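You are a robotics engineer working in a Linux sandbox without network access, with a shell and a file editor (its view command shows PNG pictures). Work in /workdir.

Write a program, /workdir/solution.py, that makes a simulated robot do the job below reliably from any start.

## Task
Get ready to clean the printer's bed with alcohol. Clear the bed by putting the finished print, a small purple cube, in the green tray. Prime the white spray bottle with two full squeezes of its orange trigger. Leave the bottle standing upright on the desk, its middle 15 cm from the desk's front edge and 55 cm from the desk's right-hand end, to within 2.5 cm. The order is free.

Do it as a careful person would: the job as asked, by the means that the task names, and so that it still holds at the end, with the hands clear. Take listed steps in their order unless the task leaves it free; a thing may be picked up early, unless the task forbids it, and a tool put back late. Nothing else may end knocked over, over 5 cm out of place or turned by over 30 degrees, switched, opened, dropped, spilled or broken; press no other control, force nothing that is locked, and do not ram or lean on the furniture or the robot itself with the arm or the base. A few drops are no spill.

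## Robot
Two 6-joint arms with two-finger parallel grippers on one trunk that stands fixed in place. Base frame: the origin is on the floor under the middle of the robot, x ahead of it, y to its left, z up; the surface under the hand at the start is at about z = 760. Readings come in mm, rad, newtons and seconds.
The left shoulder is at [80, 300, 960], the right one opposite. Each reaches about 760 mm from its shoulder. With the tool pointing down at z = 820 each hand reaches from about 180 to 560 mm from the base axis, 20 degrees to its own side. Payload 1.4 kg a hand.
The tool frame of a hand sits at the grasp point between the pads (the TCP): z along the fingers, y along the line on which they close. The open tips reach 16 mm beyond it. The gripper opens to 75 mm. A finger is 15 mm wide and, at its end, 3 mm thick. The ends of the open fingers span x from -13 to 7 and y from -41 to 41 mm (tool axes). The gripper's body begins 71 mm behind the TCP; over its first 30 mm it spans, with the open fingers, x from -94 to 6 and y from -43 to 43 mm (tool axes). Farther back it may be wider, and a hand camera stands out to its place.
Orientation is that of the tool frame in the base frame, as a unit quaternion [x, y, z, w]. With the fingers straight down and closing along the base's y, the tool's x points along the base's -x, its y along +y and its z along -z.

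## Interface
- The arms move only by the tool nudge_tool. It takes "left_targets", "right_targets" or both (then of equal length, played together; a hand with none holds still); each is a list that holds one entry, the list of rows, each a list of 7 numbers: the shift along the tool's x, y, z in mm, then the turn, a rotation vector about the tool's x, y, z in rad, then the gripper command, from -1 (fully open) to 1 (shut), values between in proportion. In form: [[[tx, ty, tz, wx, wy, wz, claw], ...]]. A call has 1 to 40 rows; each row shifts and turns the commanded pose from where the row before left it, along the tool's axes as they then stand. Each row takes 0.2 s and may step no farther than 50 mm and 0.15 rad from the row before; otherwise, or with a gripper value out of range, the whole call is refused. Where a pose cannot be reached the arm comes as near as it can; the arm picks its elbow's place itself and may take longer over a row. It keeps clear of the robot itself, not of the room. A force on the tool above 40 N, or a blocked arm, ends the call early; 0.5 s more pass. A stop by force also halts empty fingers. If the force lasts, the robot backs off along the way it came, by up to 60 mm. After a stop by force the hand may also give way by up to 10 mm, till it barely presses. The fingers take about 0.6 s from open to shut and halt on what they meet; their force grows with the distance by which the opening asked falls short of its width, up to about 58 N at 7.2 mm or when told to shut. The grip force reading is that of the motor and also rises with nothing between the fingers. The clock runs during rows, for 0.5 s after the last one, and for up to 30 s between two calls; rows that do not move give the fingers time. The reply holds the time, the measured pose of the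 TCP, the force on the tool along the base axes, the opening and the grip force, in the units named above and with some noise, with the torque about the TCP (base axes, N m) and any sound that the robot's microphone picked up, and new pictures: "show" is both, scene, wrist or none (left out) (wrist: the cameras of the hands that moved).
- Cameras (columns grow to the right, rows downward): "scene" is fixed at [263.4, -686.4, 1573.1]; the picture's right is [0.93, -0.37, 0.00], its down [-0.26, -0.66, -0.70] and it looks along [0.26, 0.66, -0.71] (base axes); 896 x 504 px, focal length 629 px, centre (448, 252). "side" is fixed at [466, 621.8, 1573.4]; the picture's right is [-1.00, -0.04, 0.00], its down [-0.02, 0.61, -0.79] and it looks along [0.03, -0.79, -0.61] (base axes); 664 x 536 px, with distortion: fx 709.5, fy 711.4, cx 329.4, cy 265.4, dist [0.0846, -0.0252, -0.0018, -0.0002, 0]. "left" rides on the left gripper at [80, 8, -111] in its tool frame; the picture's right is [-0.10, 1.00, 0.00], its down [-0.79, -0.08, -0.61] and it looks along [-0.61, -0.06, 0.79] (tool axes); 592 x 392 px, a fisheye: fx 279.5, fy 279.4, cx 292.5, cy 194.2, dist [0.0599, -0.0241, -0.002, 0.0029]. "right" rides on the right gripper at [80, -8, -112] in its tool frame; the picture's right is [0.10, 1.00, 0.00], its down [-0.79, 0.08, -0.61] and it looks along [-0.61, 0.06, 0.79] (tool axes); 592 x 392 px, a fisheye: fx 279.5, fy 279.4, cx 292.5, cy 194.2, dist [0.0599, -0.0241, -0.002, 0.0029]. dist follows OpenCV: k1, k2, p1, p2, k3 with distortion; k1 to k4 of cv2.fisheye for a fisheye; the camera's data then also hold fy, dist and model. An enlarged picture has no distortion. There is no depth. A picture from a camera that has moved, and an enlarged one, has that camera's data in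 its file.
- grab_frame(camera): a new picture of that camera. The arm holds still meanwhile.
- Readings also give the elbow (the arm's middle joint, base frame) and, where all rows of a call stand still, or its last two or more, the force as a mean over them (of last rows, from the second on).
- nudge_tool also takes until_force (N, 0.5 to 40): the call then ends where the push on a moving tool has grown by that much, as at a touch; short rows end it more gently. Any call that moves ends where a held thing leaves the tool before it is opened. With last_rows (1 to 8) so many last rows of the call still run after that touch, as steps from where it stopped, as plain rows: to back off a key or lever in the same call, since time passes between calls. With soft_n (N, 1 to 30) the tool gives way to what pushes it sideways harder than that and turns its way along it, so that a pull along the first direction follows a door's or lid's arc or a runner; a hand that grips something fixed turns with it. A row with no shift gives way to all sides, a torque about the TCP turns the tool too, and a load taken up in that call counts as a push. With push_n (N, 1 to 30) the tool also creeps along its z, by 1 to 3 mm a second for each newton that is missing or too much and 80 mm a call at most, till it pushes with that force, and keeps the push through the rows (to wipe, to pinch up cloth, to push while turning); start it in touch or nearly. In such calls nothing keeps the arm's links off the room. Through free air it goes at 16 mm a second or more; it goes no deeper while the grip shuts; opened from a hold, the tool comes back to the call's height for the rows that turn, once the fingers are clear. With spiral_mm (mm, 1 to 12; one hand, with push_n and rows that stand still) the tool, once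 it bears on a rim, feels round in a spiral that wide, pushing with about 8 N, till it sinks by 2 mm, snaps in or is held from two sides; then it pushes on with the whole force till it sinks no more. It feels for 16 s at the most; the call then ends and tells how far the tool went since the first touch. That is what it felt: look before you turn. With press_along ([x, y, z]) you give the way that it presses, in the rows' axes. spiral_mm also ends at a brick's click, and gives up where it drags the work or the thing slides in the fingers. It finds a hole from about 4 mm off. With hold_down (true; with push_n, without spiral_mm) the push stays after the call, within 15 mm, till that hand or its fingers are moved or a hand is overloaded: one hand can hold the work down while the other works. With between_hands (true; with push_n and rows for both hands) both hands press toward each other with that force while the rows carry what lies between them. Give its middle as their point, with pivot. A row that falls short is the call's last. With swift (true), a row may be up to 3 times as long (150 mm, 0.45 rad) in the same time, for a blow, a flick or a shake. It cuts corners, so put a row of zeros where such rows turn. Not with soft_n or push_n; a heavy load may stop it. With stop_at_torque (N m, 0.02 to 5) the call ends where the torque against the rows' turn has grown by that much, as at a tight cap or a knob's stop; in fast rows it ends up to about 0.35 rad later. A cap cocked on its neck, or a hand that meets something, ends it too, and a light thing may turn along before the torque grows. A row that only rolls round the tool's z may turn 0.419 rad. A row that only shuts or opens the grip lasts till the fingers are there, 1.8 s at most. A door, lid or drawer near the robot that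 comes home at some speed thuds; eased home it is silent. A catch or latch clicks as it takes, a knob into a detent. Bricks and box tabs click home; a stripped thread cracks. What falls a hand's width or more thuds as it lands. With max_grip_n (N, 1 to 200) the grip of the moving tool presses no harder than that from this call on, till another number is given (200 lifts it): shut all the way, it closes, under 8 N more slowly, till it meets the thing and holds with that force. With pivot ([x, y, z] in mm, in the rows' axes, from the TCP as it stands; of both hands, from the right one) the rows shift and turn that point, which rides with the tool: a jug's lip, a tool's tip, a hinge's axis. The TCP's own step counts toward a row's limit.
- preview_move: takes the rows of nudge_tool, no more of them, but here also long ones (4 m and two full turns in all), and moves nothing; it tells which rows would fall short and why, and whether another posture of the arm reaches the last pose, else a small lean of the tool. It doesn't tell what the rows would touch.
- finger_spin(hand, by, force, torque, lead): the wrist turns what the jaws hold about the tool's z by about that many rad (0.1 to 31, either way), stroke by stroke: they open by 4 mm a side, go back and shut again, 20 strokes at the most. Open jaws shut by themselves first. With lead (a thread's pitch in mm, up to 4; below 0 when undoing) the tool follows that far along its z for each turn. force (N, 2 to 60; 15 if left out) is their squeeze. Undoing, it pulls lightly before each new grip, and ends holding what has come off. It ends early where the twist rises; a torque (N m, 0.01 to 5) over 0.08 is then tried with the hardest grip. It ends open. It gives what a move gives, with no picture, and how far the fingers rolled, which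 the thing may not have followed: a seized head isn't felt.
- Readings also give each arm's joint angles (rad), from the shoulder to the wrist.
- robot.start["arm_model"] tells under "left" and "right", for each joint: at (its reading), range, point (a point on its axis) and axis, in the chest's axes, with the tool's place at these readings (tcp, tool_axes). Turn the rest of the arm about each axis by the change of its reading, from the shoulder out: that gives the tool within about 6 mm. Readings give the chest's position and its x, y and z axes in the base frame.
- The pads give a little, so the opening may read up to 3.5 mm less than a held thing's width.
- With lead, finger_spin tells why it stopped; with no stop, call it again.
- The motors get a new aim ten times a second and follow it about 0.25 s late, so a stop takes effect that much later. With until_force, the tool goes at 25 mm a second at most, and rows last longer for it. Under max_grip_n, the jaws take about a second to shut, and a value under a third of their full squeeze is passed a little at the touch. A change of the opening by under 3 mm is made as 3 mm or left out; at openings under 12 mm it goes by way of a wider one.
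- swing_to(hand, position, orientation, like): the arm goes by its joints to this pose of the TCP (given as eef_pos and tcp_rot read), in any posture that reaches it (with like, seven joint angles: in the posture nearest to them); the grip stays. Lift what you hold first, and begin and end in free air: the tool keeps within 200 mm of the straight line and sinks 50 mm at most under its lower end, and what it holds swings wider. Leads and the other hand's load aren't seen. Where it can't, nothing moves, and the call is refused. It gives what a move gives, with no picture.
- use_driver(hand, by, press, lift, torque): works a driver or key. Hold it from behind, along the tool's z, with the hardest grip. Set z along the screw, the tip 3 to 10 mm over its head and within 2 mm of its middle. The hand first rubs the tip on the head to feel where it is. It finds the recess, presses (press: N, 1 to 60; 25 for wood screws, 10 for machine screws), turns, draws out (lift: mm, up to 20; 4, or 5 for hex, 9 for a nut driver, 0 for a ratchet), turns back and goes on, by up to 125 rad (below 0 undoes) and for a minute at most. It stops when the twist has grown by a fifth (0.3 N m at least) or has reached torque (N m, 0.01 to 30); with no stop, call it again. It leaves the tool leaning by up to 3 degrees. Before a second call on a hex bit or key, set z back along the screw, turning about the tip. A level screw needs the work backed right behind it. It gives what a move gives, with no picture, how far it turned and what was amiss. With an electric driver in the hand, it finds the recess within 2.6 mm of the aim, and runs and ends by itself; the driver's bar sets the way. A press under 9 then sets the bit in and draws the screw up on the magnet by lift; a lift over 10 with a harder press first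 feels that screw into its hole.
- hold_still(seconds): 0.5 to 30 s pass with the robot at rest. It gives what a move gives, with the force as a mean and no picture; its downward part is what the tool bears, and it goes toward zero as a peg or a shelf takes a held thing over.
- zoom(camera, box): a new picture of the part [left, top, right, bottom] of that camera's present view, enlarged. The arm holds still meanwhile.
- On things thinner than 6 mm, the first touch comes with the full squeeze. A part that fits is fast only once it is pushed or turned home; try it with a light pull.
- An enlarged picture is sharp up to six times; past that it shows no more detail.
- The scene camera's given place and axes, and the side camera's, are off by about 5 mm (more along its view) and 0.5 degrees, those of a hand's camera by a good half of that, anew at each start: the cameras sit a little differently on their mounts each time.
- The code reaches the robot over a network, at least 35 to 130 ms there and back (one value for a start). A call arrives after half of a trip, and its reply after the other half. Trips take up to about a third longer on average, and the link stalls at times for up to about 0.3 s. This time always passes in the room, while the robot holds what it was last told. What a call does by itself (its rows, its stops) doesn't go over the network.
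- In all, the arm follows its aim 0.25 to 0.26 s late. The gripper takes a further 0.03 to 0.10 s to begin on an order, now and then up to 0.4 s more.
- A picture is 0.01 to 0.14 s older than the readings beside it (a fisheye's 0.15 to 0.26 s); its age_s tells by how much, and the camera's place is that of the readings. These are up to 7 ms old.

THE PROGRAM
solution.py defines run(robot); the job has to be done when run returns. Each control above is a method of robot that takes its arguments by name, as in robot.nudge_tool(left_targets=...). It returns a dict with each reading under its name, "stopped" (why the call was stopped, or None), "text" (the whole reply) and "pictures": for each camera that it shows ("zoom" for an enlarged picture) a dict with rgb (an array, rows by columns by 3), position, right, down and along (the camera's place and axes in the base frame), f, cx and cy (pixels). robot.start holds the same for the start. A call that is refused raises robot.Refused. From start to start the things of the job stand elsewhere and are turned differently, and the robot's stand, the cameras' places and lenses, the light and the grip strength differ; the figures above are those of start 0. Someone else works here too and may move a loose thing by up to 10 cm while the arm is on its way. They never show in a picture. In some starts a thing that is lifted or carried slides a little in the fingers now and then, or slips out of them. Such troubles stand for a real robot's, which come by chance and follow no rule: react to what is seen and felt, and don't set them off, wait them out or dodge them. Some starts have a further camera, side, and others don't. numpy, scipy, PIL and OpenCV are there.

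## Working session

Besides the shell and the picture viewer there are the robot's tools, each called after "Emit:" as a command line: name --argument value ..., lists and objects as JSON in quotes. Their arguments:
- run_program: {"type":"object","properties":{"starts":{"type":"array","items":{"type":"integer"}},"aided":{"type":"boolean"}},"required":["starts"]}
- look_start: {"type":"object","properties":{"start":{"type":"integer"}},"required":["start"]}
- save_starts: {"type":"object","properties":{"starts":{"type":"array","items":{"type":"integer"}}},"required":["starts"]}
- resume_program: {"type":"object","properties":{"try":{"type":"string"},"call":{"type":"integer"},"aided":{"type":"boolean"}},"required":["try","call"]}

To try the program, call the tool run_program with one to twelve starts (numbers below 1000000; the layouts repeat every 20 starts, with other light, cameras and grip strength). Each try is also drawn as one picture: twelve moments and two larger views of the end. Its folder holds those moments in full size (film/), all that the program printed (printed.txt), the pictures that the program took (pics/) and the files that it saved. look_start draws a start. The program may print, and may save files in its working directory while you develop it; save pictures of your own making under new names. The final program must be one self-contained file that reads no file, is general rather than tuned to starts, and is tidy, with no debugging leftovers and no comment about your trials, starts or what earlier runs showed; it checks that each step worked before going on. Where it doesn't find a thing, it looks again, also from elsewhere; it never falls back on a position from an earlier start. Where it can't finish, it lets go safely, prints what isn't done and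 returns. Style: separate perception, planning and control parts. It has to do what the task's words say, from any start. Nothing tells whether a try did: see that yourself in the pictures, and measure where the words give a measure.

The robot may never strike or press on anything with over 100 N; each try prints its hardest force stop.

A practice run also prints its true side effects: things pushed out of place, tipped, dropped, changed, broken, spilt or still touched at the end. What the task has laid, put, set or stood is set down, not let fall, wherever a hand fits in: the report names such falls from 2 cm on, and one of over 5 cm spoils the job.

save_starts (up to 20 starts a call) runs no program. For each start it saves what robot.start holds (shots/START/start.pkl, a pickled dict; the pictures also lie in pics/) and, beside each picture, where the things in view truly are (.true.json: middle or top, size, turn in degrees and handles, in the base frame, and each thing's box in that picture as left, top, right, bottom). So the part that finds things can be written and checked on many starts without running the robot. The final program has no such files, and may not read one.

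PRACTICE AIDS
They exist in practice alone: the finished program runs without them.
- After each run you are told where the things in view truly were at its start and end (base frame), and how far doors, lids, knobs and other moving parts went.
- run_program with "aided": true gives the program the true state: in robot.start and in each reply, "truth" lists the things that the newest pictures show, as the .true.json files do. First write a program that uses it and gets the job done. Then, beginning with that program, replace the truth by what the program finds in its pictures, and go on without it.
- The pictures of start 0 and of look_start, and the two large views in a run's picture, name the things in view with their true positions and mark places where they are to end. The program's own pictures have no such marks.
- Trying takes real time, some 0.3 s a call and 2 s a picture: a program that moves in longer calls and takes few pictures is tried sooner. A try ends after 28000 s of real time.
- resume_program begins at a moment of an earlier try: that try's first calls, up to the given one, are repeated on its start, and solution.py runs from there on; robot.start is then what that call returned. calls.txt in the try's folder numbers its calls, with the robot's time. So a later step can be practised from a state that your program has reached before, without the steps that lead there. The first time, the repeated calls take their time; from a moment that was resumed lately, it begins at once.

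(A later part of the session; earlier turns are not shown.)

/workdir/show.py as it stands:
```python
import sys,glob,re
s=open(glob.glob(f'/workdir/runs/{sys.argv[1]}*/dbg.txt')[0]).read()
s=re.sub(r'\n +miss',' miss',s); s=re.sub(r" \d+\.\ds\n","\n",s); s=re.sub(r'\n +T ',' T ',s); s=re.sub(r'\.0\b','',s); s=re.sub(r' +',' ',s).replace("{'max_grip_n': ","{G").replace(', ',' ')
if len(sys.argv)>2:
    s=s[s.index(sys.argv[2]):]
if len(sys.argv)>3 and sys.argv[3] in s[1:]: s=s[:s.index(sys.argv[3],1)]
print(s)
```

Emit:
run_program --starts '[5,6,7,8,9,10]' --aided true

```text
start 5: the program ran to its end; ended at 154 s after 93 calls; force stops 0; side effects: none; picture: runs/013_start5/film.png
truly, at the start (base frame, mm): test cube middle [693.0, -172.0, 918.0], turned 63.0 degrees; finished parts tray middle [527.0, -271.0, 775.0], turned 21.0 degrees; alcohol spray trigger middle [467.0, 129.0, 940.0], turned to -0.0 degrees (shut 0.0, open 20.0); alcohol spray middle [467.0, 160.0, 872.0], turned 90.0 degrees; oak desk middle [796.0, 395.0, 380.0], turned -90.0 degrees; test cube middle [462.0, -292.0, 774.0], turned 21.0 degrees; printed gear middle [440.0, -248.0, 767.0], turned 21.0 degrees; printed bracket middle [491.0, -339.0, 782.0], turned 21.0 degrees; test cube middle [498.0, -286.0, 774.0], turned 38.0 degrees; printed gear middle [481.0, -228.0, 767.0], turned 41.0 degrees; printed bracket middle [551.0, -312.0, 782.0], turned 33.0 degrees; printed gear middle [564.0, -207.0, 767.0], turned 61.0 degrees; front right levelling wheel middle [680.0, -285.0, 875.0], turned to -0.0 degrees (shut -1080.0, open 1080.0); printed bracket middle [695.0, 290.0, 778.0], turned -66.0 degrees; front left levelling wheel middle [680.0, -113.0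, 875.0], turned to -0.0 degrees (shut -1080.0, open 1080.0); test cube middle [710.0, 408.0, 770.0], turned -39.0 degrees
truly, at the end (base frame, mm): test cube middle [580.0, -263.0, 774.0], turned 137.0 degrees; finished parts tray middle [527.0, -271.0, 775.0], turned 21.0 degrees; alcohol spray trigger middle [527.0, 5.0, 940.0], turned to -0.0 degrees (shut 0.0, open 20.0); alcohol spray middle [531.0, 36.0, 872.0], turned 82.0 degrees; oak desk middle [796.0, 395.0, 380.0], turned -90.0 degrees; printed gear middle [440.0, -248.0, 767.0], turned 21.0 degrees; printed gear middle [481.0, -228.0, 767.0], turned 41.0 degrees; test cube middle [462.0, -292.0, 774.0], turned 21.0 degrees; test cube middle [498.0, -286.0, 774.0], turned 38.0 degrees; printed bracket middle [491.0, -339.0, 782.0], turned 21.0 degrees; printed gear middle [564.0, -207.0, 767.0], turned 61.0 degrees; printed bracket middle [551.0, -312.0, 782.0], turned 33.0 degrees; front left levelling wheel middle [680.0, -113.0, 875.0], turned to 0.0 degrees (shut -1080.0, open 1080.0); front right levelling wheel middle [680.0, -285.0, 875.0], turned to 0.0 degrees (shut -1080.0, open 1080.0); build sheet middle [762.0, -199.0, 907.0], turned -90.0 degrees; print bed middle [765.0, -199.0, 896.0], slid to 110.0 (shut -50.0, open 110.0)
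truly, parts that move: alcohol spray trigger turns from 0 (shut) to 20 (open) degrees: -0 at the start, -0 to 20 on the way, -0 at the end; front right levelling wheel turns from -1080 (shut) to 1080 (open) degrees: -0 at the start, -0 to -0 on the way, 0 at the end; front left levelling wheel turns from -1080 (shut) to 1080 (open) degrees: -0 at the start, -0 to -0 on the way, 0 at the end; print bed slides from -50 (shut) to 110 (open) mm: 110 at the start, 110 to 110 on the way, 110 at the end; printer start button slides from 0 (shut) to 2 (open) mm: -0 at the start, -0 to -0 on the way, -0 at the end; menu knob turns from 0 (shut) to 280 (open) degrees: 0 at the start, 0 to 0 on the way, 0 at the end; left hot end fan turns from 0 (shut) to 360 (open) degrees: 0 at the start, 0 to 0 on the way, 0 at the end; rear left levelling wheel turns from -1080 (shut) to 1080 (open) degrees: -0 at the start, -0 to -0 on the way, 0 at the end
The job is done.

start 6: the program ran to its end; ended at 153 s after 97 calls; force stops 0; side effects: none; picture: runs/013_start6/film.png
truly, at the start (base frame, mm): test cube middle [677.0, -93.0, 918.0], turned -130.0 degrees; finished parts tray middle [539.0, -300.0, 775.0], turned -136.0 degrees; alcohol spray trigger middle [512.0, 201.0, 940.0], turned to -0.0 degrees (shut 0.0, open 20.0); alcohol spray middle [512.0, 232.0, 872.0], turned 90.0 degrees; oak desk middle [796.0, 395.0, 380.0], turned -90.0 degrees; printed bracket middle [500.0, -272.0, 782.0], turned -124.0 degrees; printed gear middle [531.0, -373.0, 767.0], turned -96.0 degrees; test cube middle [559.0, -275.0, 774.0], turned -119.0 degrees; printed bracket middle [545.0, -223.0, 782.0], turned -136.0 degrees; test cube middle [590.0, -255.0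, 774.0], turned -136.0 degrees; printed gear middle [598.0, -321.0, 767.0], turned -116.0 degrees; printed gear middle [628.0, -286.0, 767.0], turned -136.0 degrees; front right levelling wheel middle [680.0, -285.0, 875.0], turned to -0.0 degrees (shut -1080.0, open 1080.0); printed bracket middle [695.0, 290.0, 778.0], turned -66.0 degrees; front left levelling wheel middle [680.0, -113.0, 875.0], turned to -0.0 degrees (shut -1080.0, open 1080.0); test cube middle [710.0, 408.0, 770.0], turned -39.0 degrees
truly, at the end (base frame, mm): test cube middle [471.0, -324.0, 774.0], turned -134.0 degrees; finished parts tray middle [539.0, -300.0, 775.0], turned -136.0 degrees; alcohol spray trigger middle [533.0, 11.0, 940.0], turned to -0.0 degrees (shut 0.0, open 20.0); alcohol spray middle [534.0, 41.0, 872.0], turned 88.0 degrees; oak desk middle [796.0, 395.0, 380.0], turned -90.0 degrees; printed bracket middle [500.0, -272.0, 782.0], turned -124.0 degrees; printed bracket middle [545.0, -223.0, 782.0], turned -136.0 degrees; test cube middle [559.0, -275.0, 774.0], turned -119.0 degrees; test cube middle [590.0, -255.0, 774.0], turned -136.0 degrees; printed gear middle [531.0, -373.0, 767.0], turned -96.0 degrees; front left levelling wheel middle [680.0, -113.0, 875.0], turned to -0.0 degrees (shut -1080.0, open 1080.0); front right levelling wheel middle [680.0, -285.0, 875.0], turned to -0.0 degrees (shut -1080.0, open 1080.0); printed gear middle [598.0, -321.0, 767.0], turned -116.0 degrees; printed gear middle [628.0, -286.0, 767.0], turned -136.0 degrees; build sheet middle [761.0, -199.0, 907.0], turned -90.0 degrees; print bed middle [765.0, -199.0, 896.0], slid to 110.0 (shut -50.0, open 110.0)
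truly, parts that move: alcohol spray trigger turns from 0 (shut) to 20 (open) degrees: -0 at the start, -0 to 20 on the way, -0 at the end; front right levelling wheel turns from -1080 (shut) to 1080 (open) degrees: -0 at the start, -0 to -0 on the way, -0 at the end; front left levelling wheel turns from -1080 (shut) to 1080 (open) degrees: -0 at the start, -0 to -0 on the way, -0 at the end; print bed slides from -50 (shut) to 110 (open) mm: 110 at the start, 110 to 110 on the way, 110 at the end; menu knob turns from 0 (shut) to 280 (open) degrees: 0 at the start, 0 to 0 on the way, 0 at the end; left hot end fan turns from 0 (shut) to 360 (open) degrees: 0 at the start, 0 to 0 on the way, 0 at the end; rear left levelling wheel turns from -1080 (shut) to 1080 (open) degrees: -0 at the start, -0 to -0 on the way, -0 at the end; light bar switch turns from -13 (shut) to 13 (open) degrees: 13 at the start, 13 to 13 on the way, 13 at the end
The job is done.

start 7: the program ran to its end; ended at 199 s after 120 calls; force stops 0; side effects: none; picture: runs/013_start7/film.png
truly, at the start (base frame, mm): test cube middle [621.0, -213.0, 918.0], turned 126.0 degrees; finished parts tray middle [520.0, -205.0, 775.0], turned -22.0 degrees; alcohol spray trigger middle [486.0, 56.0, 940.0], turned to -0.0 degrees (shut 0.0, open 20.0); alcohol spray middle [486.0, 87.0, 872.0], turned 90.0 degrees; oak desk middle [746.0, 345.0, 380.0], turned -90.0 degrees; printed bracket middle [447.0, -230.0, 782.0], turned -22.0 degrees; printed bracket middle [510.0, -252.0, 782.0], turned -10.0 degrees; test cube middle [458.0, -177.0, 774.0], turned -22.0 degrees; test cube middle [489.0, -197.0, 774.0], turned -5.0 degrees; printed gear middle [472.0, -129.0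, 767.0], turned -22.0 degrees; printed gear middle [515.0, -143.0, 767.0], turned -2.0 degrees; front right levelling wheel middle [630.0, -335.0, 875.0], turned to -0.0 degrees (shut -1080.0, open 1080.0); printed gear middle [590.0, -183.0, 767.0], turned 18.0 degrees; front left levelling wheel middle [630.0, -163.0, 875.0], turned to -0.0 degrees (shut -1080.0, open 1080.0); printed bracket middle [645.0, 240.0, 778.0], turned -66.0 degrees; test cube middle [660.0, 358.0, 770.0], turned -39.0 degrees
truly, at the end (base frame, mm): test cube middle [540.0, -211.0, 774.0], turned 145.0 degrees; finished parts tray middle [520.0, -205.0, 775.0], turned -22.0 degrees; alcohol spray trigger middle [481.0, -36.0, 940.0], turned to -0.0 degrees (shut 0.0, open 20.0); alcohol spray middle [479.0, -6.0, 872.0], turned 93.0 degrees; oak desk middle [746.0, 345.0, 380.0], turned -90.0 degrees; printed bracket middle [447.0, -230.0, 782.0], turned -22.0 degrees; test cube middle [458.0, -177.0, 774.0], turned -22.0 degrees; test cube middle [489.0, -197.0, 774.0], turned -5.0 degrees; printed gear middle [472.0, -129.0, 767.0], turned -22.0 degrees; printed bracket middle [510.0, -252.0, 782.0], turned -10.0 degrees; printed gear middle [515.0, -143.0, 767.0], turned -2.0 degrees; front left levelling wheel middle [630.0, -163.0, 875.0], turned to 0.0 degrees (shut -1080.0, open 1080.0); front right levelling wheel middle [630.0, -335.0, 875.0], turned to 0.0 degrees (shut -1080.0, open 1080.0); printed gear middle [590.0, -183.0, 767.0], turned 18.0 degrees; printed bracket middle [645.0, 240.0, 778.0], turned -66.0 degrees; build sheet middle [712.0, -249.0, 907.0], turned -90.0 degrees
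truly, parts that move: alcohol spray trigger turns from 0 (shut) to 20 (open) degrees: -0 at the start, -0 to 20 on the way, -0 at the end; front right levelling wheel turns from -1080 (shut) to 1080 (open) degrees: -0 at the start, -0 to -0 on the way, 0 at the end; front left levelling wheel turns from -1080 (shut) to 1080 (open) degrees: -0 at the start, -0 to -0 on the way, 0 at the end; print bed slides from -50 (shut) to 110 (open) mm: 110 at the start, 110 to 110 on the way, 110 at the end; printer start button slides from 0 (shut) to 2 (open) mm: -0 at the start, -0 to -0 on the way, -0 at the end; menu knob turns from 0 (shut) to 280 (open) degrees: 0 at the start, 0 to 0 on the way, 0 at the end; left hot end fan turns from 0 (shut) to 360 (open) degrees: 0 at the start, 0 to 0 on the way, 0 at the end; printer gantry slides from -26 (shut) to 160 (open) mm: 160 at the start, 160 to 160 on the way, 160 at the end
Setback: the cube has moved as the hand came near.
Setback: the right hand did not get to its place.
The job is done.

start 8: the program ran to its end; ended at 319 s after 239 calls; force stops 2, the hardest at 40 N; side effects: none; picture: runs/013_start8/film.png
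truly, at the start (base frame, mm): test cube middle [690.0, -104.0, 918.0], turned -154.0 degrees; finished parts tray middle [472.0, -137.0, 775.0], turned -2.0 degrees; alcohol spray trigger middle [616.0, 25.0, 940.0], turned to -0.0 degrees (shut 0.0, open 20.0); alcohol spray middle [616.0, 56.0, 872.0], turned 90.0 degrees; oak desk middle [796.0, 395.0, 380.0], turned -90.0 degrees; printed bracket middle [412.0, -186.0, 782.0], turned -2.0 degrees; printed bracket middle [478.0, -184.0, 782.0], turned 10.0 degrees; test cube middle [440.0, -140.0, 774.0], turned 15.0 degrees; test cube middle [404.0, -132.0, 774.0], turned -2.0 degrees; printed gear middle [401.0, -82.0, 767.0], turned -2.0 degrees; printed gear middle [446.0, -80.0, 767.0], turned 18.0 degrees; printed gear middle [531.0, -92.0, 767.0], turned 38.0 degrees; front right levelling wheel middle [680.0, -285.0, 875.0], turned to -0.0 degrees (shut -1080.0, open 1080.0); printed bracket middle [695.0, 290.0, 778.0], turned -66.0 degrees; front left levelling wheel middle [680.0, -113.0, 875.0], turned to -0.0 degrees (shut -1080.0, open 1080.0); test cube middle [710.0, 408.0, 770.0], turned -39.0 degrees
truly, at the end (base frame, mm): test cube middle [690.0, -104.0, 918.0], turned -154.0 degrees; finished parts tray middle [472.0, -137.0, 775.0], turned -2.0 degrees; alcohol spray trigger middle [520.0, 6.0, 940.0], turned to -0.0 degrees (shut 0.0, open 20.0); alcohol spray middle [522.0, 36.0, 872.0], turned 87.0 degrees; oak desk middle [796.0, 395.0, 380.0], turned -90.0 degrees; printed bracket middle [412.0, -186.0, 782.0], turned -2.0 degrees; test cube middle [404.0, -132.0, 774.0], turned -2.0 degrees; test cube middle [440.0, -140.0, 774.0], turned 15.0 degrees; printed gear middle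 [401.0, -82.0, 767.0], turned -2.0 degrees; printed bracket middle [478.0, -184.0, 782.0], turned 10.0 degrees; printed gear middle [446.0, -80.0, 767.0], turned 18.0 degrees; printed gear middle [531.0, -92.0, 767.0], turned 38.0 degrees; front left levelling wheel middle [680.0, -113.0, 875.0], turned to -0.0 degrees (shut -1080.0, open 1080.0); front right levelling wheel middle [680.0, -285.0, 875.0], turned to -0.0 degrees (shut -1080.0, open 1080.0); build sheet middle [762.0, -199.0, 907.0], turned -90.0 degrees; print bed middle [765.0, -199.0, 896.0], slid to 109.9 (shut -50.0, open 110.0)
truly, parts that move: alcohol spray trigger turns from 0 (shut) to 20 (open) degrees: -0 at the start, -0 to 20 on the way, -0 at the end; front right levelling wheel turns from -1080 (shut) to 1080 (open) degrees: -0 at the start, -0 to -0 on the way, -0 at the end; front left levelling wheel turns from -1080 (shut) to 1080 (open) degrees: -0 at the start, -0 to -0 on the way, -0 at the end; print bed slides from -50 (shut) to 110 (open) mm: 110 at the start, 109.9 to 110 on the way, 109.9 at the end; printer start button slides from 0 (shut) to 2 (open) mm: -0 at the start, -0 to -0 on the way, -0 at the end; menu knob turns from 0 (shut) to 280 (open) degrees: 0 at the start, 0 to 0 on the way, 0 at the end; rear left levelling wheel turns from -1080 (shut) to 1080 (open) degrees: -0 at the start, -0 to -0 on the way, -0 at the end; light bar switch turns from -13 (shut) to 13 (open) degrees: 13 at the start, 13 to 13 on the way, 13 at the end
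Setback: the cube was not where it had been seen.
Setback: the cube was not where it had been seen.
Setback: the cube was not where it had been seen.
Setback: the right arm was stopped in row 2 (right hand): the force on the tool passed its limit at 40 N (the readings are from after the stop); the commanded pose is now the measured one.
Setback: the cube has moved as the hand came near.
Setback: the cube has moved as the hand came near.
Setback: the cube has moved as the hand came near.
Setback: the cube has moved as the hand came near.
Not done: the cube is not in the tray.

start 9: the program ran to its end; ended at 177 s after 108 calls; force stops 0; side effects: none; picture: runs/013_start9/film.png
truly, at the start (base frame, mm): test cube middle [711.0, -234.0, 918.0], turned -145.0 degrees; finished parts tray middle [546.0, -322.0, 775.0], turned 41.0 degrees; alcohol spray trigger middle [626.0, 106.0, 940.0], turned to -0.0 degrees (shut 0.0, open 20.0); alcohol spray middle [626.0, 137.0, 872.0], turned 90.0 degrees; oak desk middle [846.0, 345.0, 380.0], turned -90.0 degrees; printed gear middle [457.0, -330.0, 767.0], turned 41.0 degrees; printed gear middle [488.0, -298.0, 767.0], turned 61.0 degrees; test cube middle [492.0, -364.0, 774.0], turned 41.0 degrees; test cube middle [524.0, -346.0, 774.0], turned 58.0 degrees; printed bracket middle [535.0, -398.0, 782.0], turned 41.0 degrees; printed gear middle [559.0, -249.0, 767.0], turned 81.0 degrees; printed bracket middle [583.0, -352.0, 782.0], turned 53.0 degrees; front right levelling wheel middle [730.0, -335.0, 875.0], turned to -0.0 degrees (shut -1080.0, open 1080.0); front left levelling wheel middle [730.0, -163.0, 875.0], turned to -0.0 degrees (shut -1080.0, open 1080.0); printed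 bracket middle [745.0, 240.0, 778.0], turned -66.0 degrees; dryer start key middle [752.0, 457.0, 793.0], slid to -0.0 (shut 0.0, open 2.0)
truly, at the end (base frame, mm): test cube middle [594.0, -284.0, 774.0], turned 131.0 degrees; finished parts tray middle [546.0, -322.0, 775.0], turned 41.0 degrees; alcohol spray trigger middle [584.0, -50.0, 940.0], turned to -0.0 degrees (shut 0.0, open 20.0); alcohol spray middle [580.0, -19.0, 872.0], turned 98.0 degrees; oak desk middle [846.0, 345.0, 380.0], turned -90.0 degrees; printed gear middle [457.0, -330.0, 767.0], turned 41.0 degrees; printed gear middle [488.0, -298.0, 767.0], turned 61.0 degrees; test cube middle [492.0, -364.0, 774.0], turned 41.0 degrees; test cube middle [524.0, -346.0, 774.0], turned 58.0 degrees; printed gear middle [559.0, -249.0, 767.0], turned 81.0 degrees; printed bracket middle [535.0, -398.0, 782.0], turned 41.0 degrees; printed bracket middle [583.0, -352.0, 782.0], turned 53.0 degrees; front left levelling wheel middle [730.0, -163.0, 875.0], turned to 0.0 degrees (shut -1080.0, open 1080.0); front right levelling wheel middle [730.0, -335.0, 875.0], turned to 0.0 degrees (shut -1080.0, open 1080.0); build sheet middle [812.0, -249.0, 907.0], turned -90.0 degrees; print bed middle [815.0, -249.0, 896.0], slid to 110.0 (shut -50.0, open 110.0)
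truly, parts that move: alcohol spray trigger turns from 0 (shut) to 20 (open) degrees: -0 at the start, -0 to 20 on the way, -0 at the end; front right levelling wheel turns from -1080 (shut) to 1080 (open) degrees: -0 at the start, -0 to -0 on the way, 0 at the end; front left levelling wheel turns from -1080 (shut) to 1080 (open) degrees: -0 at the start, -0 to -0 on the way, 0 at the end; dryer start key slides from 0 (shut) to 2 (open) mm: -0 at the start, -0 to -0 on the way, -0 at the end; print bed slides from -50 (shut) to 110 (open) mm: 110 at the start, 110 to 110 on the way, 110 at the end; printer start button slides from 0 (shut) to 2 (open) mm: -0 at the start, -0 to -0 on the way, -0 at the end; menu knob turns from 0 (shut) to 280 (open) degrees: 0 at the start, 0 to 0 on the way, 0 at the end; rear left levelling wheel turns from -1080 (shut) to 1080 (open) degrees: -0 at the start, -0 to -0 on the way, 0 at the end
Setback: the bottle has moved as the hand came near.
The job is done.

start 10: the program ran to its end; ended at 159 s after 92 calls; force stops 0; side effects: none; picture: runs/013_start10/film.png
truly, at the start (base frame, mm): test cube middle [638.0, -101.0, 918.0], turned -159.0 degrees; finished parts tray middle [533.0, -174.0, 775.0], turned -128.0 degrees; alcohol spray trigger middle [435.0, 71.0, 940.0], turned to -0.0 degrees (shut 0.0, open 20.0); alcohol spray middle [435.0, 102.0, 872.0], turned 90.0 degrees; oak desk middle [746.0, 395.0, 380.0], turned -90.0 degrees; printed gear middle [535.0, -248.0, 767.0], turned -88.0 degrees; printed bracket middle [491.0, -151.0, 782.0], turned -116.0 degrees; test cube middle [550.0, -146.0, 774.0], turned -111.0 degrees; printed gear middle [594.0, -187.0, 767.0],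 turned -108.0 degrees; printed bracket middle [645.0, 290.0, 778.0], turned -66.0 degrees; printed bracket middle [529.0, -97.0, 782.0], turned -128.0 degrees; test cube middle [577.0, -122.0, 774.0], turned -128.0 degrees; printed gear middle [619.0, -149.0, 767.0], turned -128.0 degrees; front left levelling wheel middle [630.0, -113.0, 875.0], turned to -0.0 degrees (shut -1080.0, open 1080.0); test cube middle [660.0, 408.0, 770.0], turned -39.0 degrees; build sheet middle [711.0, -199.0, 907.0], turned -90.0 degrees
truly, at the end (base frame, mm): test cube middle [480.0, -216.0, 774.0], turned -136.0 degrees; finished parts tray middle [532.0, -173.0, 775.0], turned -128.0 degrees; alcohol spray trigger middle [479.0, 12.0, 940.0], turned to -0.0 degrees (shut 0.0, open 20.0); alcohol spray middle [479.0, 43.0, 872.0], turned 91.0 degrees; oak desk middle [746.0, 395.0, 380.0], turned -90.0 degrees; printed bracket middle [491.0, -151.0, 782.0], turned -116.0 degrees; printed bracket middle [529.0, -96.0, 782.0], turned -128.0 degrees; test cube middle [549.0, -146.0, 774.0], turned -111.0 degrees; printed gear middle [534.0, -248.0, 767.0], turned -88.0 degrees; front left levelling wheel middle [630.0, -113.0, 875.0], turned to 0.0 degrees (shut -1080.0, open 1080.0); test cube middle [577.0, -122.0, 774.0], turned -128.0 degrees; front right levelling wheel middle [630.0, -285.0, 875.0], turned to 0.0 degrees (shut -1080.0, open 1080.0); printed gear middle [594.0, -187.0, 767.0], turned -108.0 degrees; printed gear middle [619.0, -149.0, 767.0], turned -128.0 degrees; printed bracket middle [645.0, 290.0, 778.0], turned -66.0 degrees; build sheet middle [712.0, -199.0, 907.0], turned -90.0 degrees
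truly, parts that move: alcohol spray trigger turns from 0 (shut) to 20 (open) degrees: -0 at the start, -0 to 20 on the way, -0 at the end; front left levelling wheel turns from -1080 (shut) to 1080 (open) degrees: -0 at the start, -0 to -0 on the way, 0 at the end; print bed slides from -50 (shut) to 110 (open) mm: 110 at the start, 110 to 110 on the way, 110 at the end; printer start button slides from 0 (shut) to 2 (open) mm: -0 at the start, -0 to -0 on the way, -0 at the end; front right levelling wheel turns from -1080 (shut) to 1080 (open) degrees: -0 at the start, -0 to -0 on the way, 0 at the end; menu knob turns from 0 (shut) to 280 (open) degrees: 0 at the start, 0 to 0 on the way, 0 at the end; left hot end fan turns from 0 (shut) to 360 (open) degrees: 0 at the start, 0 to 0 on the way, 0 at the end; rear left levelling wheel turns from -1080 (shut) to 1080 (open) degrees: -0 at the start, -0 to -0 on the way, 0 at the end
The job is done.
```

```bash
cd /workdir; python show.py 013_start8 "== raise" "== prime" | sed 's/ sag ([^)]*)//' | cut -c1-220 | head -120
```

```text
== raise_hands
 1 3.7 l n15 d(-154 -28 120) -> (329.3 270.9 1061.2) y0 p50 F(2 -0 4) w75 g0 miss (-0.7 0.9 1.2) 
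 2 7.4 r n15 d(-92 110 120) -> (340 -189.6 1020.2) y0 p72 F(3 1 2) w75 g0.1 miss (-0.3 0.3 0.8) 
== get_bearings
== overview
 3 8.8 r n2 d(0 0 0) -> (340.4 -189.9 1020.1) y-0 p72 F(2 1 2) w13.9 g0.1 {G200} 
 [4] find_tray tray(475 -123 760) y175 m0.98 err(3 14 0) y-3 E(-1.5 10.7 0.1)-9
 [4] find_bottle bottle(627 73 760) y274 m0.96 err(11 7 0) y4 E(-1.1 10.6 0.2)-13
 [4] track bottle(627 73 760) y274 m0.96 err(11 7 0) y4 E(-1.1 10.6 0.2)-13
 [4] find_desk desk(360 -483 760) y-3 m0.00 err(-20 27 0) y-3 E(-1.1 10.6 0.2)-13
 [4] fit tray(472 -118 760) y177 m0.99 err(0 19 -0) y-1 | bottle(622 83 760) y277 m0.95 err(6 17 0) y7 | desk(368 -487 760) y-0 m0.72 err(-12 23 0) y-0 E(-1.4 10.6 1.9)-10
 GOAL miss seen (99.5 17.1) true (86 21)
 [4] find_desk desk(370 -483 760) y-1 m0.00 err(-10 27 0) y-1 E(-1.4 10.6 1.9)-10
 [4] fit tray(471 -116 760) y178 m0.99 err(-1 21 -0) y0 | bottle(616 88 760) y278 m0.96 err(-0 22 0) y8 | desk(374 -486 760) y-0 m0.52 err(-6 24 0) y-0 E(-1.7 10.6 3.1)-10
 GOAL miss seen (89.6 20.4) true (86 21)
== clear_bed
 5 15.1 r n2 d(0 0 0) -> (340.1 -189.9 1020) y-0 p72 F(3 1 2) w74.8 g0.1 {G200} 
== inspect_tray
 [5] plan_path (397 -149 1018) c186 m32
 6 16.8 r n5 d(47 53 2) -> (397.1 -149.6 1026.7) y21 p75 F(-8 -3 -5) w74.8 g0 miss (0.2 -0.7 -0.9) 
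 [7] find_tray None E(-1.7 10.6 3.1)-10
== search
 [8] find_tray None E(-1.7 10.6 3.1)-10
 [9] find_tray None E(0 0 0)0
 [10] find_tray tray(478 -145 760) y-2 m0.98 err(6 -8 -0) y-0 E(-0 -0 0)6
 [10] plan_path (403 -173 1018) c193 m33
 11 21.6 r n3 d(4 -27 6) -> (402.8 -172.9 1026) y18 p75 F(3 2 0) w74.8 g0.1 miss (0.2 0.1 -1.6) 
 [12] find_tray None E(-1.7 10.6 3.1)-10
== search
 [13] find_tray None E(-1.7 10.6 3.1)-10
 [14] find_tray tray(471 -138 760) y178 m0.52 err(-1 -1 -0) y0 E(0.1 -0.1 0)6
 [14] plan_path (355 -184 1000) c176 m34
 15 26.1 r n4 d(-46 -10 -22) -> (355.5 -184.7 1011.1) y18 p65 F(6 3 3) w74.8 g0.1 miss (0.4 -1 1.5) 
 [16] find_tray tray(472 -120 760) y-1 m0.99 err(0 17 0) y1 E(-2.6 9.8 3.1)-18
 [17] shows_cube_in False
== inspect_cube
== search
 [18] find_cube cube(835 -36 908) y65 m1.00 err(145 68 -0) y39 E(-0.7 3.9 2.9)-18
 [18] plan_path (722 -75 965) c61 m22
 19 33.6 r n21 d(336 96 143) -> (724.9 -71.7 1009.6) y16 p17 F(-13 -5 -1) w74.8 g0 miss (2.8 3.1 24.4) 
 [20] find_cube None E(-2.8 9.6 3)-20
== search
 [21] find_cube cube(689 -91 908) y12 m1.00 err(-1 13 0) y-14 E(-2.7 5.5 2.3)-46
 [21] plan_path (601 -121 1003) c62 m24
 22 37.7 r n8 d(-114 -44 66) -> (598.8 -120.2 1015.2) y15 p42 F(9 5 3) w74.8 g0.1 miss (-2 0.4 -7.5) 
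 [23] find_cube None E(-2.8 9.6 3)-20
== search
 [24] find_cube None E(-2.8 9.6 3)-20
 [25] find_cube None E(0 0 0)0
 [26] find_cube cube(696 -111 908) y27 m1.00 err(6 -7 -0) y1 E(-0.1 -0 0)2
 [26] plan_path (599 -140 994) c104 m44
 27 41.3 r n3 d(2 -19 1) -> (599.3 -139.3 1014.5) y14 p35 F(10 4 2) w74.8 g0.1 miss (0.3 0.6 0.3) 
 [28] find_cube None E(-2.8 9.6 3)-20
!! SETBACK inspect_cube the cube was not where it had been seen
!! SETBACK clear_bed the cube was not where it had been seen
== clear_bed
 29 43.3 r n2 d(0 0 0) -> (599.3 -139.4 1014) y14 p35 F(6 2 1) w74.8 g0 {G200} 
== inspect_tray
 [29] plan_path (398 -153 1018) c123 m24
 30 46.4 r n12 d(-176 -13 93) -> (400.3 -151.1 1041.3) y20 p74 F(2 1 -0) w74.8 g0.1 miss (2.4 1.8 3.6) 
 [31] find_tray tray(467 -111 760) y-2 m0.99 err(-5 26 -0) y0 E(-1.1 11 3)-9
 [32] shows_cube_in False
== inspect_cube
== search
 [33] find_cube cube(777 -54 908) y81 m0.94 err(87 50 -0) y-35 E(1.1 4.2 2.7)-8
 [33] plan_path (675 -89 985) c75 m25
 34 52.9 r n16 d(274 51 64) -> (673.1 -90.7 992.4) y16 p31 F(-11 -4 -2) w74.8 g0 miss (-1.5 -1.7 -5.2) 
 [35] find_cube None E(-1.7 10.5 3)-12
== search
 [36] find_cube None E(-1.7 10.5 3)-12
 [37] find_cube None E(0 0 0)0
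 [38] find_cube None E(0 0 0)0
 [38] plan_path (430 -189 1076) c75 m26
 39 59 r n15 d(-204 -81 178) -> (431 -188.9 1092.9) y13 p64 F(5 2 4) w74.8 g0 miss (1.2 0.1 4.3) 
 [40] find_cube None E(-1.7 10.5 3)-12
 [40] plan_path (544 -227 1049) c225 m26
 41 62.5 r n8 d(118 -45 -31) -> (544.1 -226.3 1056.3) y6 p56 F(7 1 5) w74.8 g0.2 miss (0.5 0.4 -4.8) 
 [42] find_cube None E(-1.7 10.5 3)-12
 [42] plan_path (502 -86 1032) c136 m26
 43 65.8 r n9 d(-67 129 -10) -> (499.9 -87.2 1044.9) y22 p51 F(9 4 4) w74.8 g0.1 miss (-2.2 -1.1 0.2) 
 [44] find_cube cube(738 -61 908) y15 m0.88 err(48 43 -0) y-11 E(0.4 8.4 3.3)-10
 [44] plan_path (643 -95 994) c78 m35
 45 69.2 r n9 d(151 -13 -21) -> (644.1 -93.3 1011.2) y17 p34 F(-8 -3 -4) w74.8 g0.1 miss (1.3 1.6 4.5) 
 [46] find_cube None E(-1.7 10.5 3)-12
== search
 [47] find_cube None E(-1.7 10.5 3)-12
 [48] find_cube None E(0 0 0)0
 [49] find_cube cube(696 -111 908) y27 m1.00 err(6 -7 -0) y1 E(-0.1 -0 0)2
 [49] plan_path (599 -140 994) c81 m35
 50 73.1 r n5 d(-51 -46 2) -> (597.9 -140.4 1004.7) y13 p36 F(0 0 0) w74.8 g0.1 miss (-1 -0.8 -2) 
 [51] find_cube None E(-1.7 10.5 3)-12
!! SETBACK inspect_cube the cube was not where it had been seen
!! SETBACK clear_bed the cube was not where it had been seen
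== clear_bed
 52 75.1 r n2 d(0 0 0) -> (598.4 -141.4 1004.7) y13 p36 F(5 2 2) w74.8 g0 {G200} 
== inspect_tray
 [52] plan_path (395 -148 1018) c125 m30
 53 78.2 r n12 d(-176 -5 97) -> (393.1 -148.9 1029.4) y21 p76 F(2 0 -1) w74.8 g0.1 miss (-1.8 -1.3 -0.8) 
 [54] find_tray None E(-1.7 10.5 3)-12
== search
 [55] find_tray None E(-1.7 10.5 3)-12
 [56] find_tray None E(0 0 0)0
 [57] find_tray tray(479 -144 760) y-2 m0.98 err(7 -7 -0) y-0 E(0 -0 0)7
 [57] plan_path (403 -172 1018) c194 m29
 58 83.3 r n3 d(10 -25 -3) -> (402.7 -171.6 1029.2) y18 p75 F(4 2 3) w74.8 g0.1 miss (-0.1 0.7 -1) 
 [59] find_tray tray(493 -135 760) y89 m0.50 err(21 2 -0) y-89 E(-2.2 9.7 3.4)-8
 [60] shows_cube_in False
== inspect_cube
== search
 [61] find_cube None E(-2.2 9.7 3.4)-8
 [62] find_cube cube(687 -103 908) y24 m0.95 err(-3 1 -0) y-2 E(0.1 -0 0)5
 [62] plan_path (606 -128 1011) c113 m24
 63 89 r n12 d(203 37 43) -> (607.5 -128.2 1017.3) y14 p46 F(-11 -3 -5) w74.8 g0.1 miss (1.2 0.1 -1.2) 
 [64] find_cube None E(-2.2 9.7 3.4)-8
== search
 [65] find_cube None E(-2.2 9.7 3.4)-8
 [66] find_cube None E(0 0 0)0
 [67] find_cube cube(696 -112 908) y27 m1.00 err(6 -8 -0) y1 E(-0.1 -0.1 0)2
 [68] find_cube None E(-2.2 9.7 3.4)-8
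== search
```

```bash
cd /workdir && python show.py 013_start8 "== raise" "== prime" | sed 's/ sag ([^)]*)//' | cut -c1-200 | sed -n '120,230p' | grep -v "plan_path\|^== search\|None E(0" | head -90; python show.py 013_start8 "== prime" | grep "find_bottle\|again\|GOAL\|SETB\|fit" | cut -c1-200
```

```text
 [69] find_cube None E(-2.2 9.7 3.4)-8
 [71] find_cube cube(695 -111 908) y28 m1.00 err(5 -7 -0) y2 E(-0.1 -0 0)2
 72 95.1 r n3 d(-12 -12 -12) -> (597.1 -139.9 1003.6) y13 p36 F(10 4 2) w74.8 g0 miss (-1.3 -0.5 1.3) 
 [73] find_cube None E(-2.2 9.7 3.4)-8
!! SETBACK inspect_cube the cube was not where it had been seen
!! SETBACK clear_bed the cube was not where it had been seen
== clear_bed
 74 97 r n2 d(0 0 0) -> (597 -140 1002.4) y13 p36 F(6 3 2) w74.8 g0.1 {G200} 
== inspect_tray
 75 99.9 r n11 d(-155 -17 88) -> (417.2 -162.7 1028) y17 p75 F(-7 -2 -5) w74.8 g0 miss (-0.4 1 2.2) 
 [76] find_tray None E(-2.2 9.7 3.4)-8
 [77] find_tray None E(-2.2 9.7 3.4)-8
 [79] find_tray tray(478 -145 760) y-2 m0.98 err(6 -8 -0) y-0 E(-0 0 0)6
 80 104.4 r n2 d(-13 -15 -6) -> (401.7 -173.2 1022.8) y17 p76 F(3 1 3) w74.8 g0.1 miss (-0.1 0.3 -3) 
 [81] find_tray None E(-2.2 9.7 3.4)-8
 [82] find_tray None E(-2.2 9.7 3.4)-8
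 [83] find_tray tray(471 -139 760) y178 m0.54 err(-1 -2 -0) y0 E(0.1 -0.1 0)5
 84 109.2 r n4 d(-46 -8 -20) -> (356.2 -184.3 1009.5) y17 p66 F(5 2 3) w74.8 g0.1 miss (1.5 -0.2 1.7) 
 [85] find_tray tray(471 -119 760) y-1 m1.00 err(-1 18 0) y1 E(-2.6 10.1 3.4)-16
 [86] shows_cube_in False
== inspect_cube
 [87] find_cube cube(848 -28 908) y66 m0.68 err(158 76 -0) y40 E(0.6 3.2 3.1)-16
 88 116 r n18 d(302 84 121) -> (681.1 -85.9 1007.7) y16 p25 F(-12 -5 -4) w74.8 g0 miss (0.2 0.2 -3.6) 
 [89] find_cube None E(-2.7 9.6 3.3)-19
 [90] find_cube cube(686 -91 908) y26 m1.00 err(-4 13 0) y0 E(-3.9 10.1 3.5)-46
 91 120 r n6 d(-70 -28 36) -> (601.3 -119.4 1020.4) y15 p48 F(-2 1 0) w74.8 g0 miss (-4.5 -1.5 -9.2) 
 [92] find_cube None E(-2.7 9.6 3.3)-19
 [93] find_cube None E(-2.7 9.6 3.3)-19
 [95] find_cube cube(695 -110 908) y27 m1.00 err(5 -6 -0) y1 E(-0.1 -0 0)2
 96 123.8 r n4 d(-5 -21 2) -> (600.4 -138.2 1018.3) y13 p35 F(10 4 3) w74.8 g0.1 miss (2.1 0.7 5) 
 [97] find_cube cube(679 -95 908) y28 m0.97 err(-11 9 -0) y2 E(-3.2 6.7 3.4)-16
 [97] fit cube(675 -96 908) y26 m0.96 err(-15 8 -0) y0 | bed(749 -192 908) y0 m0.55 err(-12 7 0) y0 E(-2.6 7.6 2.9)-17
== pick_cube
 [97] plan_cube_grasp (0 0 10) y26 p42
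 98 127 r n6 d(67 47 -39) -> (672.2 -100.2 996.2) y23 p33 F(-15 -4 -4) w74.8 g0.2 miss (1.4 -1.8 2.8) 
 [99] find_cube cube(697 -89 908) y26 m0.99 err(7 15 0) y-0 E(-2.8 9.7 3.2)-48
 [99] track cube(697 -89 908) y26 m0.99 err(7 15 0) y-0 E(-2.8 9.7 3.2)-48
 100 129.2 r n3 d(21 11 9) -> (693.1 -91.3 1006.8) y23 p31 F(-14 -5 -3) w74.8 g0.1 miss (0.6 -0.2 7.4) 
 101 130.5 r n1 d(0 0 0) -> (692.4 -93.2 1005.8) y23 p31 F(-12 -4 -8) w74.8 g0 {'show': 'wrist'} stopped in row 1 (right hand): the force on the tool passed its limit at 40 N (the readings are from af
 102 131.5 r n3 d(-4 3 11) -> (685.8 -94.7 977.4) y23 p35 F(11 3 4) w74.8 g0 stopped in row 2 (right hand): the force on the tool passed its limit at 40 N (the readings are from after the stop); the c
!! SETBACK pick_cube the right arm was stopped in row 2 (right hand): the force on the tool passed its limit at 40 N (the readings are from after the stop); the commanded pose is now the measured one
!! SETBACK clear_bed the right arm was stopped in row 2 (right hand): the force on the tool passed its limit at 40 N (the readings are from after the stop); the commanded pose is now the measured one
== clear_bed
 103 132.5 r n2 d(0 0 0) -> (685 -95.7 971.8) y23 p36 F(14 4 2) w74.8 g0.2 {G200} 
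== inspect_tray
 104 137.9 r n20 d(-246 -31 187) -> (376.7 -160.8 1066.3) y20 p70 F(6 2 6) w74.8 g0.1 miss (-0.4 0.6 8.8) 
 [105] find_tray tray(469 -109 760) y179 m0.99 err(-3 28 -0) y1 E(-1.1 10.3 3.5)-15
 [106] shows_cube_in False
== inspect_cube
 [107] find_cube cube(685 -76 908) y16 m0.99 err(-5 28 0) y-10 E(0.4 10.8 3.3)-16
 108 144.2 r n14 d(239 50 21) -> (609.4 -102.2 1028.7) y16 p44 F(-12 -4 -5) w74.8 g0.1 miss (3.6 2.4 2.7) 
 [109] find_cube None E(-2.2 10.2 3.4)-16
 [110] find_cube None E(-2.2 10.2 3.4)-16
 [112] find_cube cube(695 -112 908) y27 m1.00 err(5 -8 -0) y1 E(-0.1 -0 0)2
 113 147.9 r n3 d(0 -32 10) -> (614.2 -135.1 1026.2) y13 p46 F(0 -0 -2) w74.8 g0.1 miss (-0.3 0.4 0.2) 
 [114] find_cube None E(-2.2 10.2 3.4)-16
 [115] find_cube None E(-2.2 10.2 3.4)-16
 [117] find_cube cube(695 -110 908) y26 m1.00 err(5 -6 -0) y0 E(-0.1 -0 0)2
 118 151.5 r n3 d(-13 -2 -16) -> (597.3 -139.2 1009.1) y13 p36 F(10 4 3) w74.8 g0 miss (-1.3 0.1 -0.7) 
 [119] find_cube cube(674 -94 908) y27 m1.00 err(-16 10 -0) y1 E(-2.8 6.8 3.5)-12
 [119] fit cube(673 -95 908) y25 m1.00 err(-17 9 -0) y-1 | bed(746 -191 908) y0 m0.57 err(-15 8 0) y0 E(-2.2 6.4 3)-14
== pick_cube
 [119] plan_cube_grasp (0 0 10) y22 p42
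 120 154.9 r n6 d(70 48 -27) -> (669.6 -99.2 1001.3) y19 p34 F(-10 -3 -1) w74.9 g0.3 miss (0.8 -2.1 10.9) 
 [121] find_cube None E(-2.2 6.4 3)-14
 [121] track None E(-2.2 6.4 3)-14
!! SETBACK pick_cube the cube has moved as the hand came near
!! SETBACK clear_bed the cube has moved as the hand came near
== clear_bed
 122 157 r n2 d(0 0 0) -> (668.2 -99 996) y19 p35 F(-11 -4 -4) w74.8 g0.1 {G200} 
== inspect_tray
 123 160.7 r n15 d(-239 -41 128) -> (416.9 -137.7 1032.6) y21 p74 F(8 2 1) w74.8 g0 miss (21.1 10.6 0.9) 
 [124] find_tray tray(465 -109 760) y-2 m0.99 err(-7 28 -0) y0 E(-1.1 10.5 3)-11
 [125] shows_cube_in False
== inspect_cube
 [126] find_cube cube(690 -78 908) y24 m1.00 err(-0 26 -0) y-2 E(-2.4 9.3 3.2)-13
 127 166.2 r n11 d(201 25 48) -> (595.4 -111.9 1013.5) y17 p43 F(-9 -2 -4) w74.8 g0.1 miss (-6.9 -3.5 -3.2) 
 [128] find_cube None E(-1.8 10 3)-14
 [129] find_cube None E(-1.8 10 3)-14
 [182] find_bottle bottle(621 65 760) y271 m0.87 err(5 -1 0) y1 E(4.1 0.6 0.2)-2
 [186] again bottle(612 62 760) y269 m0.81 err(-4 -3 -0) y-1 E(5.6 0.6 0.4)-7
 [188] again bottle(611 63 760) y269 m0.84 err(-5 -2 -0) y-1 E(5.8 0.6 0.4)-7
 [194] again bottle(610 56 760) y270 m0.68 err(-5 -2 -0) y1 E(5.9 0.9 0.4)-6
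 [204] fit tray(472 -110 760) y178 m0.96 err(-0 27 -0) y0 | bottle(620 85 760) y269 m0.93 err(6 29 0) y1 | desk(379 -478 760) y-0 m0.81 err(-1 32 -0) y-0 E(-2.3 10.1 2.7)-15
 GOAL miss seen (90.6 7.9) true (84.2 11)
 [204] fit tray(472 -111 760) y178 m0.96 err(-0 26 -0) y0 | bottle(620 84 760) y269 m0.92 err(6 29 0) y1 | desk(380 -479 760) y0 m0.80 err(-0 31 -0) y0 E(-2.4 10.2 2.7)-15
 GOAL miss seen (90.6 8.5) true (84.2 11)
 [207] find_bottle bottle(618 55 760) y268 m0.86 err(4 -0 -0) y0 E(3.8 0.3 0.2)-4
 [211] again bottle(610 53 760) y266 m0.81 err(-5 -2 -0) y-2 E(5.7 0.3 0.4)-7
 [213] again bottle(609 54 760) y267 m0.76 err(-5 -2 -0) y-1 E(5.7 0.5 0.4)-6
 [239] fit tray(472 -109 760) y-2 m0.97 err(-0 28 -0) y0 | bottle(526 75 760) y269 m0.85 err(3 30 0) y2 | desk(379 -477 760) y-0 m0.79 err(-1 33 -0) y-0 E(-2.8 9.9 2.8)-19
 GOAL miss seen (-3.8 -2.5) true (-7.7 1)
 [239] fit tray(471 -110 760) y-2 m0.97 err(-1 27 -0) y0 | bottle(526 75 760) y269 m0.85 err(3 30 0) y2 | desk(379 -478 760) y0 m0.81 err(-1 32 -0) y0 E(-2.9 10 2.8)-18
 GOAL miss seen (-3.4 -1.2) true (-7.7 1)
```

```bash
cd /workdir && cat tr.py; for s in 5 6 7 9 10; do echo start $s; python show.py 013_start$s | grep -o "E([^)]*)-\?[0-9]*" | uniq | tr '\n' ' ' | cut -c1-700; echo; done
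```

```text
import json,pickle,numpy as np,glob
def truth(i):
    out={}
    L=[]
    for c in ['scene','side','left','right']:
        try: t=json.load(open(f'/workdir/shots/{i}/pics/000_{c}.true.json'))['things']
        except: continue
        for x in t:
            if not any(y['name']==x['name'] and y['centre']==x['centre'] for y in L): L.append(x)
    return L
def named(i):
    L=truth(i); o={}
    for x in L:
        n=x['name']
        if n=='test cube' and x['centre'][2]>850: o['cube']=x
        if n=='finished parts tray': o['tray']=x
        if n=='alcohol spray': o['bottle']=x
        if n=='alcohol spray trigger': o['trig']=x
        if n=='oak desk': o['desk']=x
    return o
def start(i): return pickle.load(open(f'/workdir/shots/{i}/start.pkl','rb'))
start 5
E(1.9 -0.8 -0.1)4 E(2.9 -0.8 -0.1)-3 E(1.8 -0.8 -0.4)3 E(1.7 -0.8 -0.5)4 E(0.9 -0.6 -0.2)6 E(1.9 -1.2 -0.2)3 E(1.9 -1.4 -0.3)3 E(1.7 0.8 1.2)6 E(3 0.9 1.3)4 E(2.6 1.1 1.3)3 E(1.2 -1.4 1.2)5 E(1.2 -1.3 1.2)5 E(0.9 -0.6 1.3)6 E(3.1 -0.4 0.2)-4 E(3.8 -0.6 0.4)-5 E(3.7 -0.4 0.4)-5 E(3.7 -0.3 0.4)-4 E(4.6 0 0.4)-7 E(1.9 -0.8 1.6)4 E(2.8 -1 1.5)-3 E(1.8 -0.8 -0.1)3 E(1.7 -0.8 -0.4)3 E(3.1 -0.8 0.4)-5 E(3.3 -0.6 0.5)-5 E(2 -0.8 -0.1)4 E(3.2 -1.1 -0.1)-2 E(2.2 -0.9 -0.2)3 E(2.2 -0.9 -0.3)4 E(0.8 -0.6 0)6 

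start 6
E(-2.1 0.7 0.6)-1 E(-0.9 1.1 0.5)-7 E(-2.1 1.1 -1.3)1 E(-2.2 1.2 -1.8)1 E(-1 1.8 -2.1)1 E(-1.3 1.8 -2.1)-1 E(0.2 0 -0)5 E(-1.5 1 -2.3)-3 E(-1.3 2.9 -2.8)-2 E(0 1.9 -2.8)-7 E(-0.1 1.9 -2.8)-7 E(-0.9 2.7 -2.8)-2 E(-0.8 2.7 -2.8)-2 E(-0.9 1.6 -3)0 E(0.4 1.4 -0.5)-10 E(2.2 1.9 -0.5)-14 E(2.1 1.9 -0.5)-14 E(2.1 1.9 -0.5)-13 E(2.9 2.1 -0.5)-14 E(-2 0.7 -3)-1 E(-1.1 1.2 -2.7)-5 E(-2.1 1.2 -2)1 E(-2.2 1.2 -1.9)1 E(0.3 1.2 -0.6)-12 E(1.9 2.1 -0.6)-13 E(1.8 2 -0.6)-13 E(-2 0.8 -2.1)-0 E(-0.1 0.6 -2)-7 E(-1.5 0.6 -1.6)-0 E(-1.5 0.7 -1.6)0 E(-1.3 1.6 -1.8)0 

start 7
E(0.5 -2.2 -0.2)7 E(2.1 -2.8 -0.2)-3 E(1.5 -3.5 -1.9)0 E(1.3 -3.1 -2.8)1 E(-0.4 -2.4 -2.6)2 E(-0.9 -3.5 -2.3)2 E(0.4 -2.6 -2.3)6 E(-0.5 0.7 -2.6)9 E(0.5 0.3 -2.4)8 E(-0.5 -2.2 -2.3)2 E(-0.8 -3.1 -2.2)2 E(2.1 -3.2 -2.1)4 E(1.6 -2 -2.9)6 E(5.6 -5.9 -3.2)7 E(5.9 -5.6 -3.2)8 E(-0.5 -2.6 -2.9)1 E(-0.5 -2.7 -2.9)-0 E(-0.2 -0.2 -0)2 E(0.5 -3.1 -2.4)6 E(1.8 -0.5 -1.3)7 E(1.3 -5.9 -1)9 E(1.4 -5.7 -1)8 E(0.5 -3.7 -1)6 E(0.5 -3.6 -1)6 E(-0.2 -2.4 -1.1)2 E(-2.2 2.1 -0.2)-1 E(-3.4 -0.1 -0.8)-4 E(-3.2 -0.1 -0.8)-4 E(-3.3 0.1 -0.8)-3 E(-2.8 0.2 -0.8)-3 E(0.1 -2.8 -1.3)3 E(1.8 -2.3 -1.5)-3 E(1.3 -3 -2.7)-1 E(1.3 -3 -2.9)-1 E(-2.1 1.6 -1.2)-2 E(-3.1 -0.6 -1.9)-4 E(-3.1 -0.3 -1.9)-3 E(-3.2 -0.1 -1.9)-2 E(0.1 

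start 9
E(-0 0.7 0.1)0 E(2.1 1.4 0.2)-3 E(0.6 1 1)4 E(0.6 1.1 1.2)5 E(1.3 0.5 1)2 E(1.8 1.4 0.8)1 E(0.1 0.9 0.8)0 E(0.2 1.8 2)1 E(-0.4 0.5 1.9)-1 E(-0.4 0.4 1.9)-1 E(0.9 0.9 1.9)1 E(1 1 1.9)0 E(1.2 0.6 1.9)1 E(1.4 2.1 -0.4)-5 E(3.3 1.3 -0.4)-10 E(3.3 1.3 -0.4)-9 E(1.4 1.8 -0.9)-7 E(3.5 1.3 -0.8)-9 E(3.5 1.2 -0.8)-9 E(3.5 1.3 -0.8)-8 E(0.3 0.8 1.7)2 E(2 1.7 1.7)-2 E(0.8 1 1.4)3 E(0.7 1 1.3)3 E(1.5 1.2 -0.5)-8 E(3.9 1.1 -0.5)-9 E(3.8 1.3 -0.5)-8 E(3.6 1.5 -0.5)-7 E(0.4 0.8 1.1)2 E(2.3 1 1.2)-2 E(1.2 0.8 1.5)3 E(1.2 0.9 1.5)4 E(1.1 0.6 1.6)2 

start 10
E(0.3 0.9 -0.1)1 E(1.8 0.7 0)-7 E(0.9 0.7 1.6)-1 E(0.8 0.6 1.9)-1 E(1.7 1.3 2.1)1 E(2.5 0.5 1.9)-0 E(1.4 0.8 1.9)-1 E(0.1 0.8 1.8)-4 E(-0.5 -0.6 1.8)-3 E(-0.4 -0.5 1.8)-2 E(0.7 0 1.9)2 E(0.8 0.2 1.9)2 E(1.6 1.2 2)1 E(1.1 -2.3 1.2)7 E(0.5 -2.3 1.4)6 E(0.6 -2.3 1.4)7 E(0.8 -2.3 1.4)8 E(1.1 -2 1.4)8 E(-0 1.2 2.4)2 E(1.7 1 2.4)-6 E(1.2 0.7 2.2)-4 E(1 0.8 2.2)-3 E(1.3 -2.4 1.7)7 E(0.7 -2.3 1.9)7 E(0.7 -2.3 1.9)8 E(-0 1 2.5)1 E(1.9 1.1 2.4)-5 E(1.3 0.7 2.3)-3 E(1.7 1 2.5)0 
```

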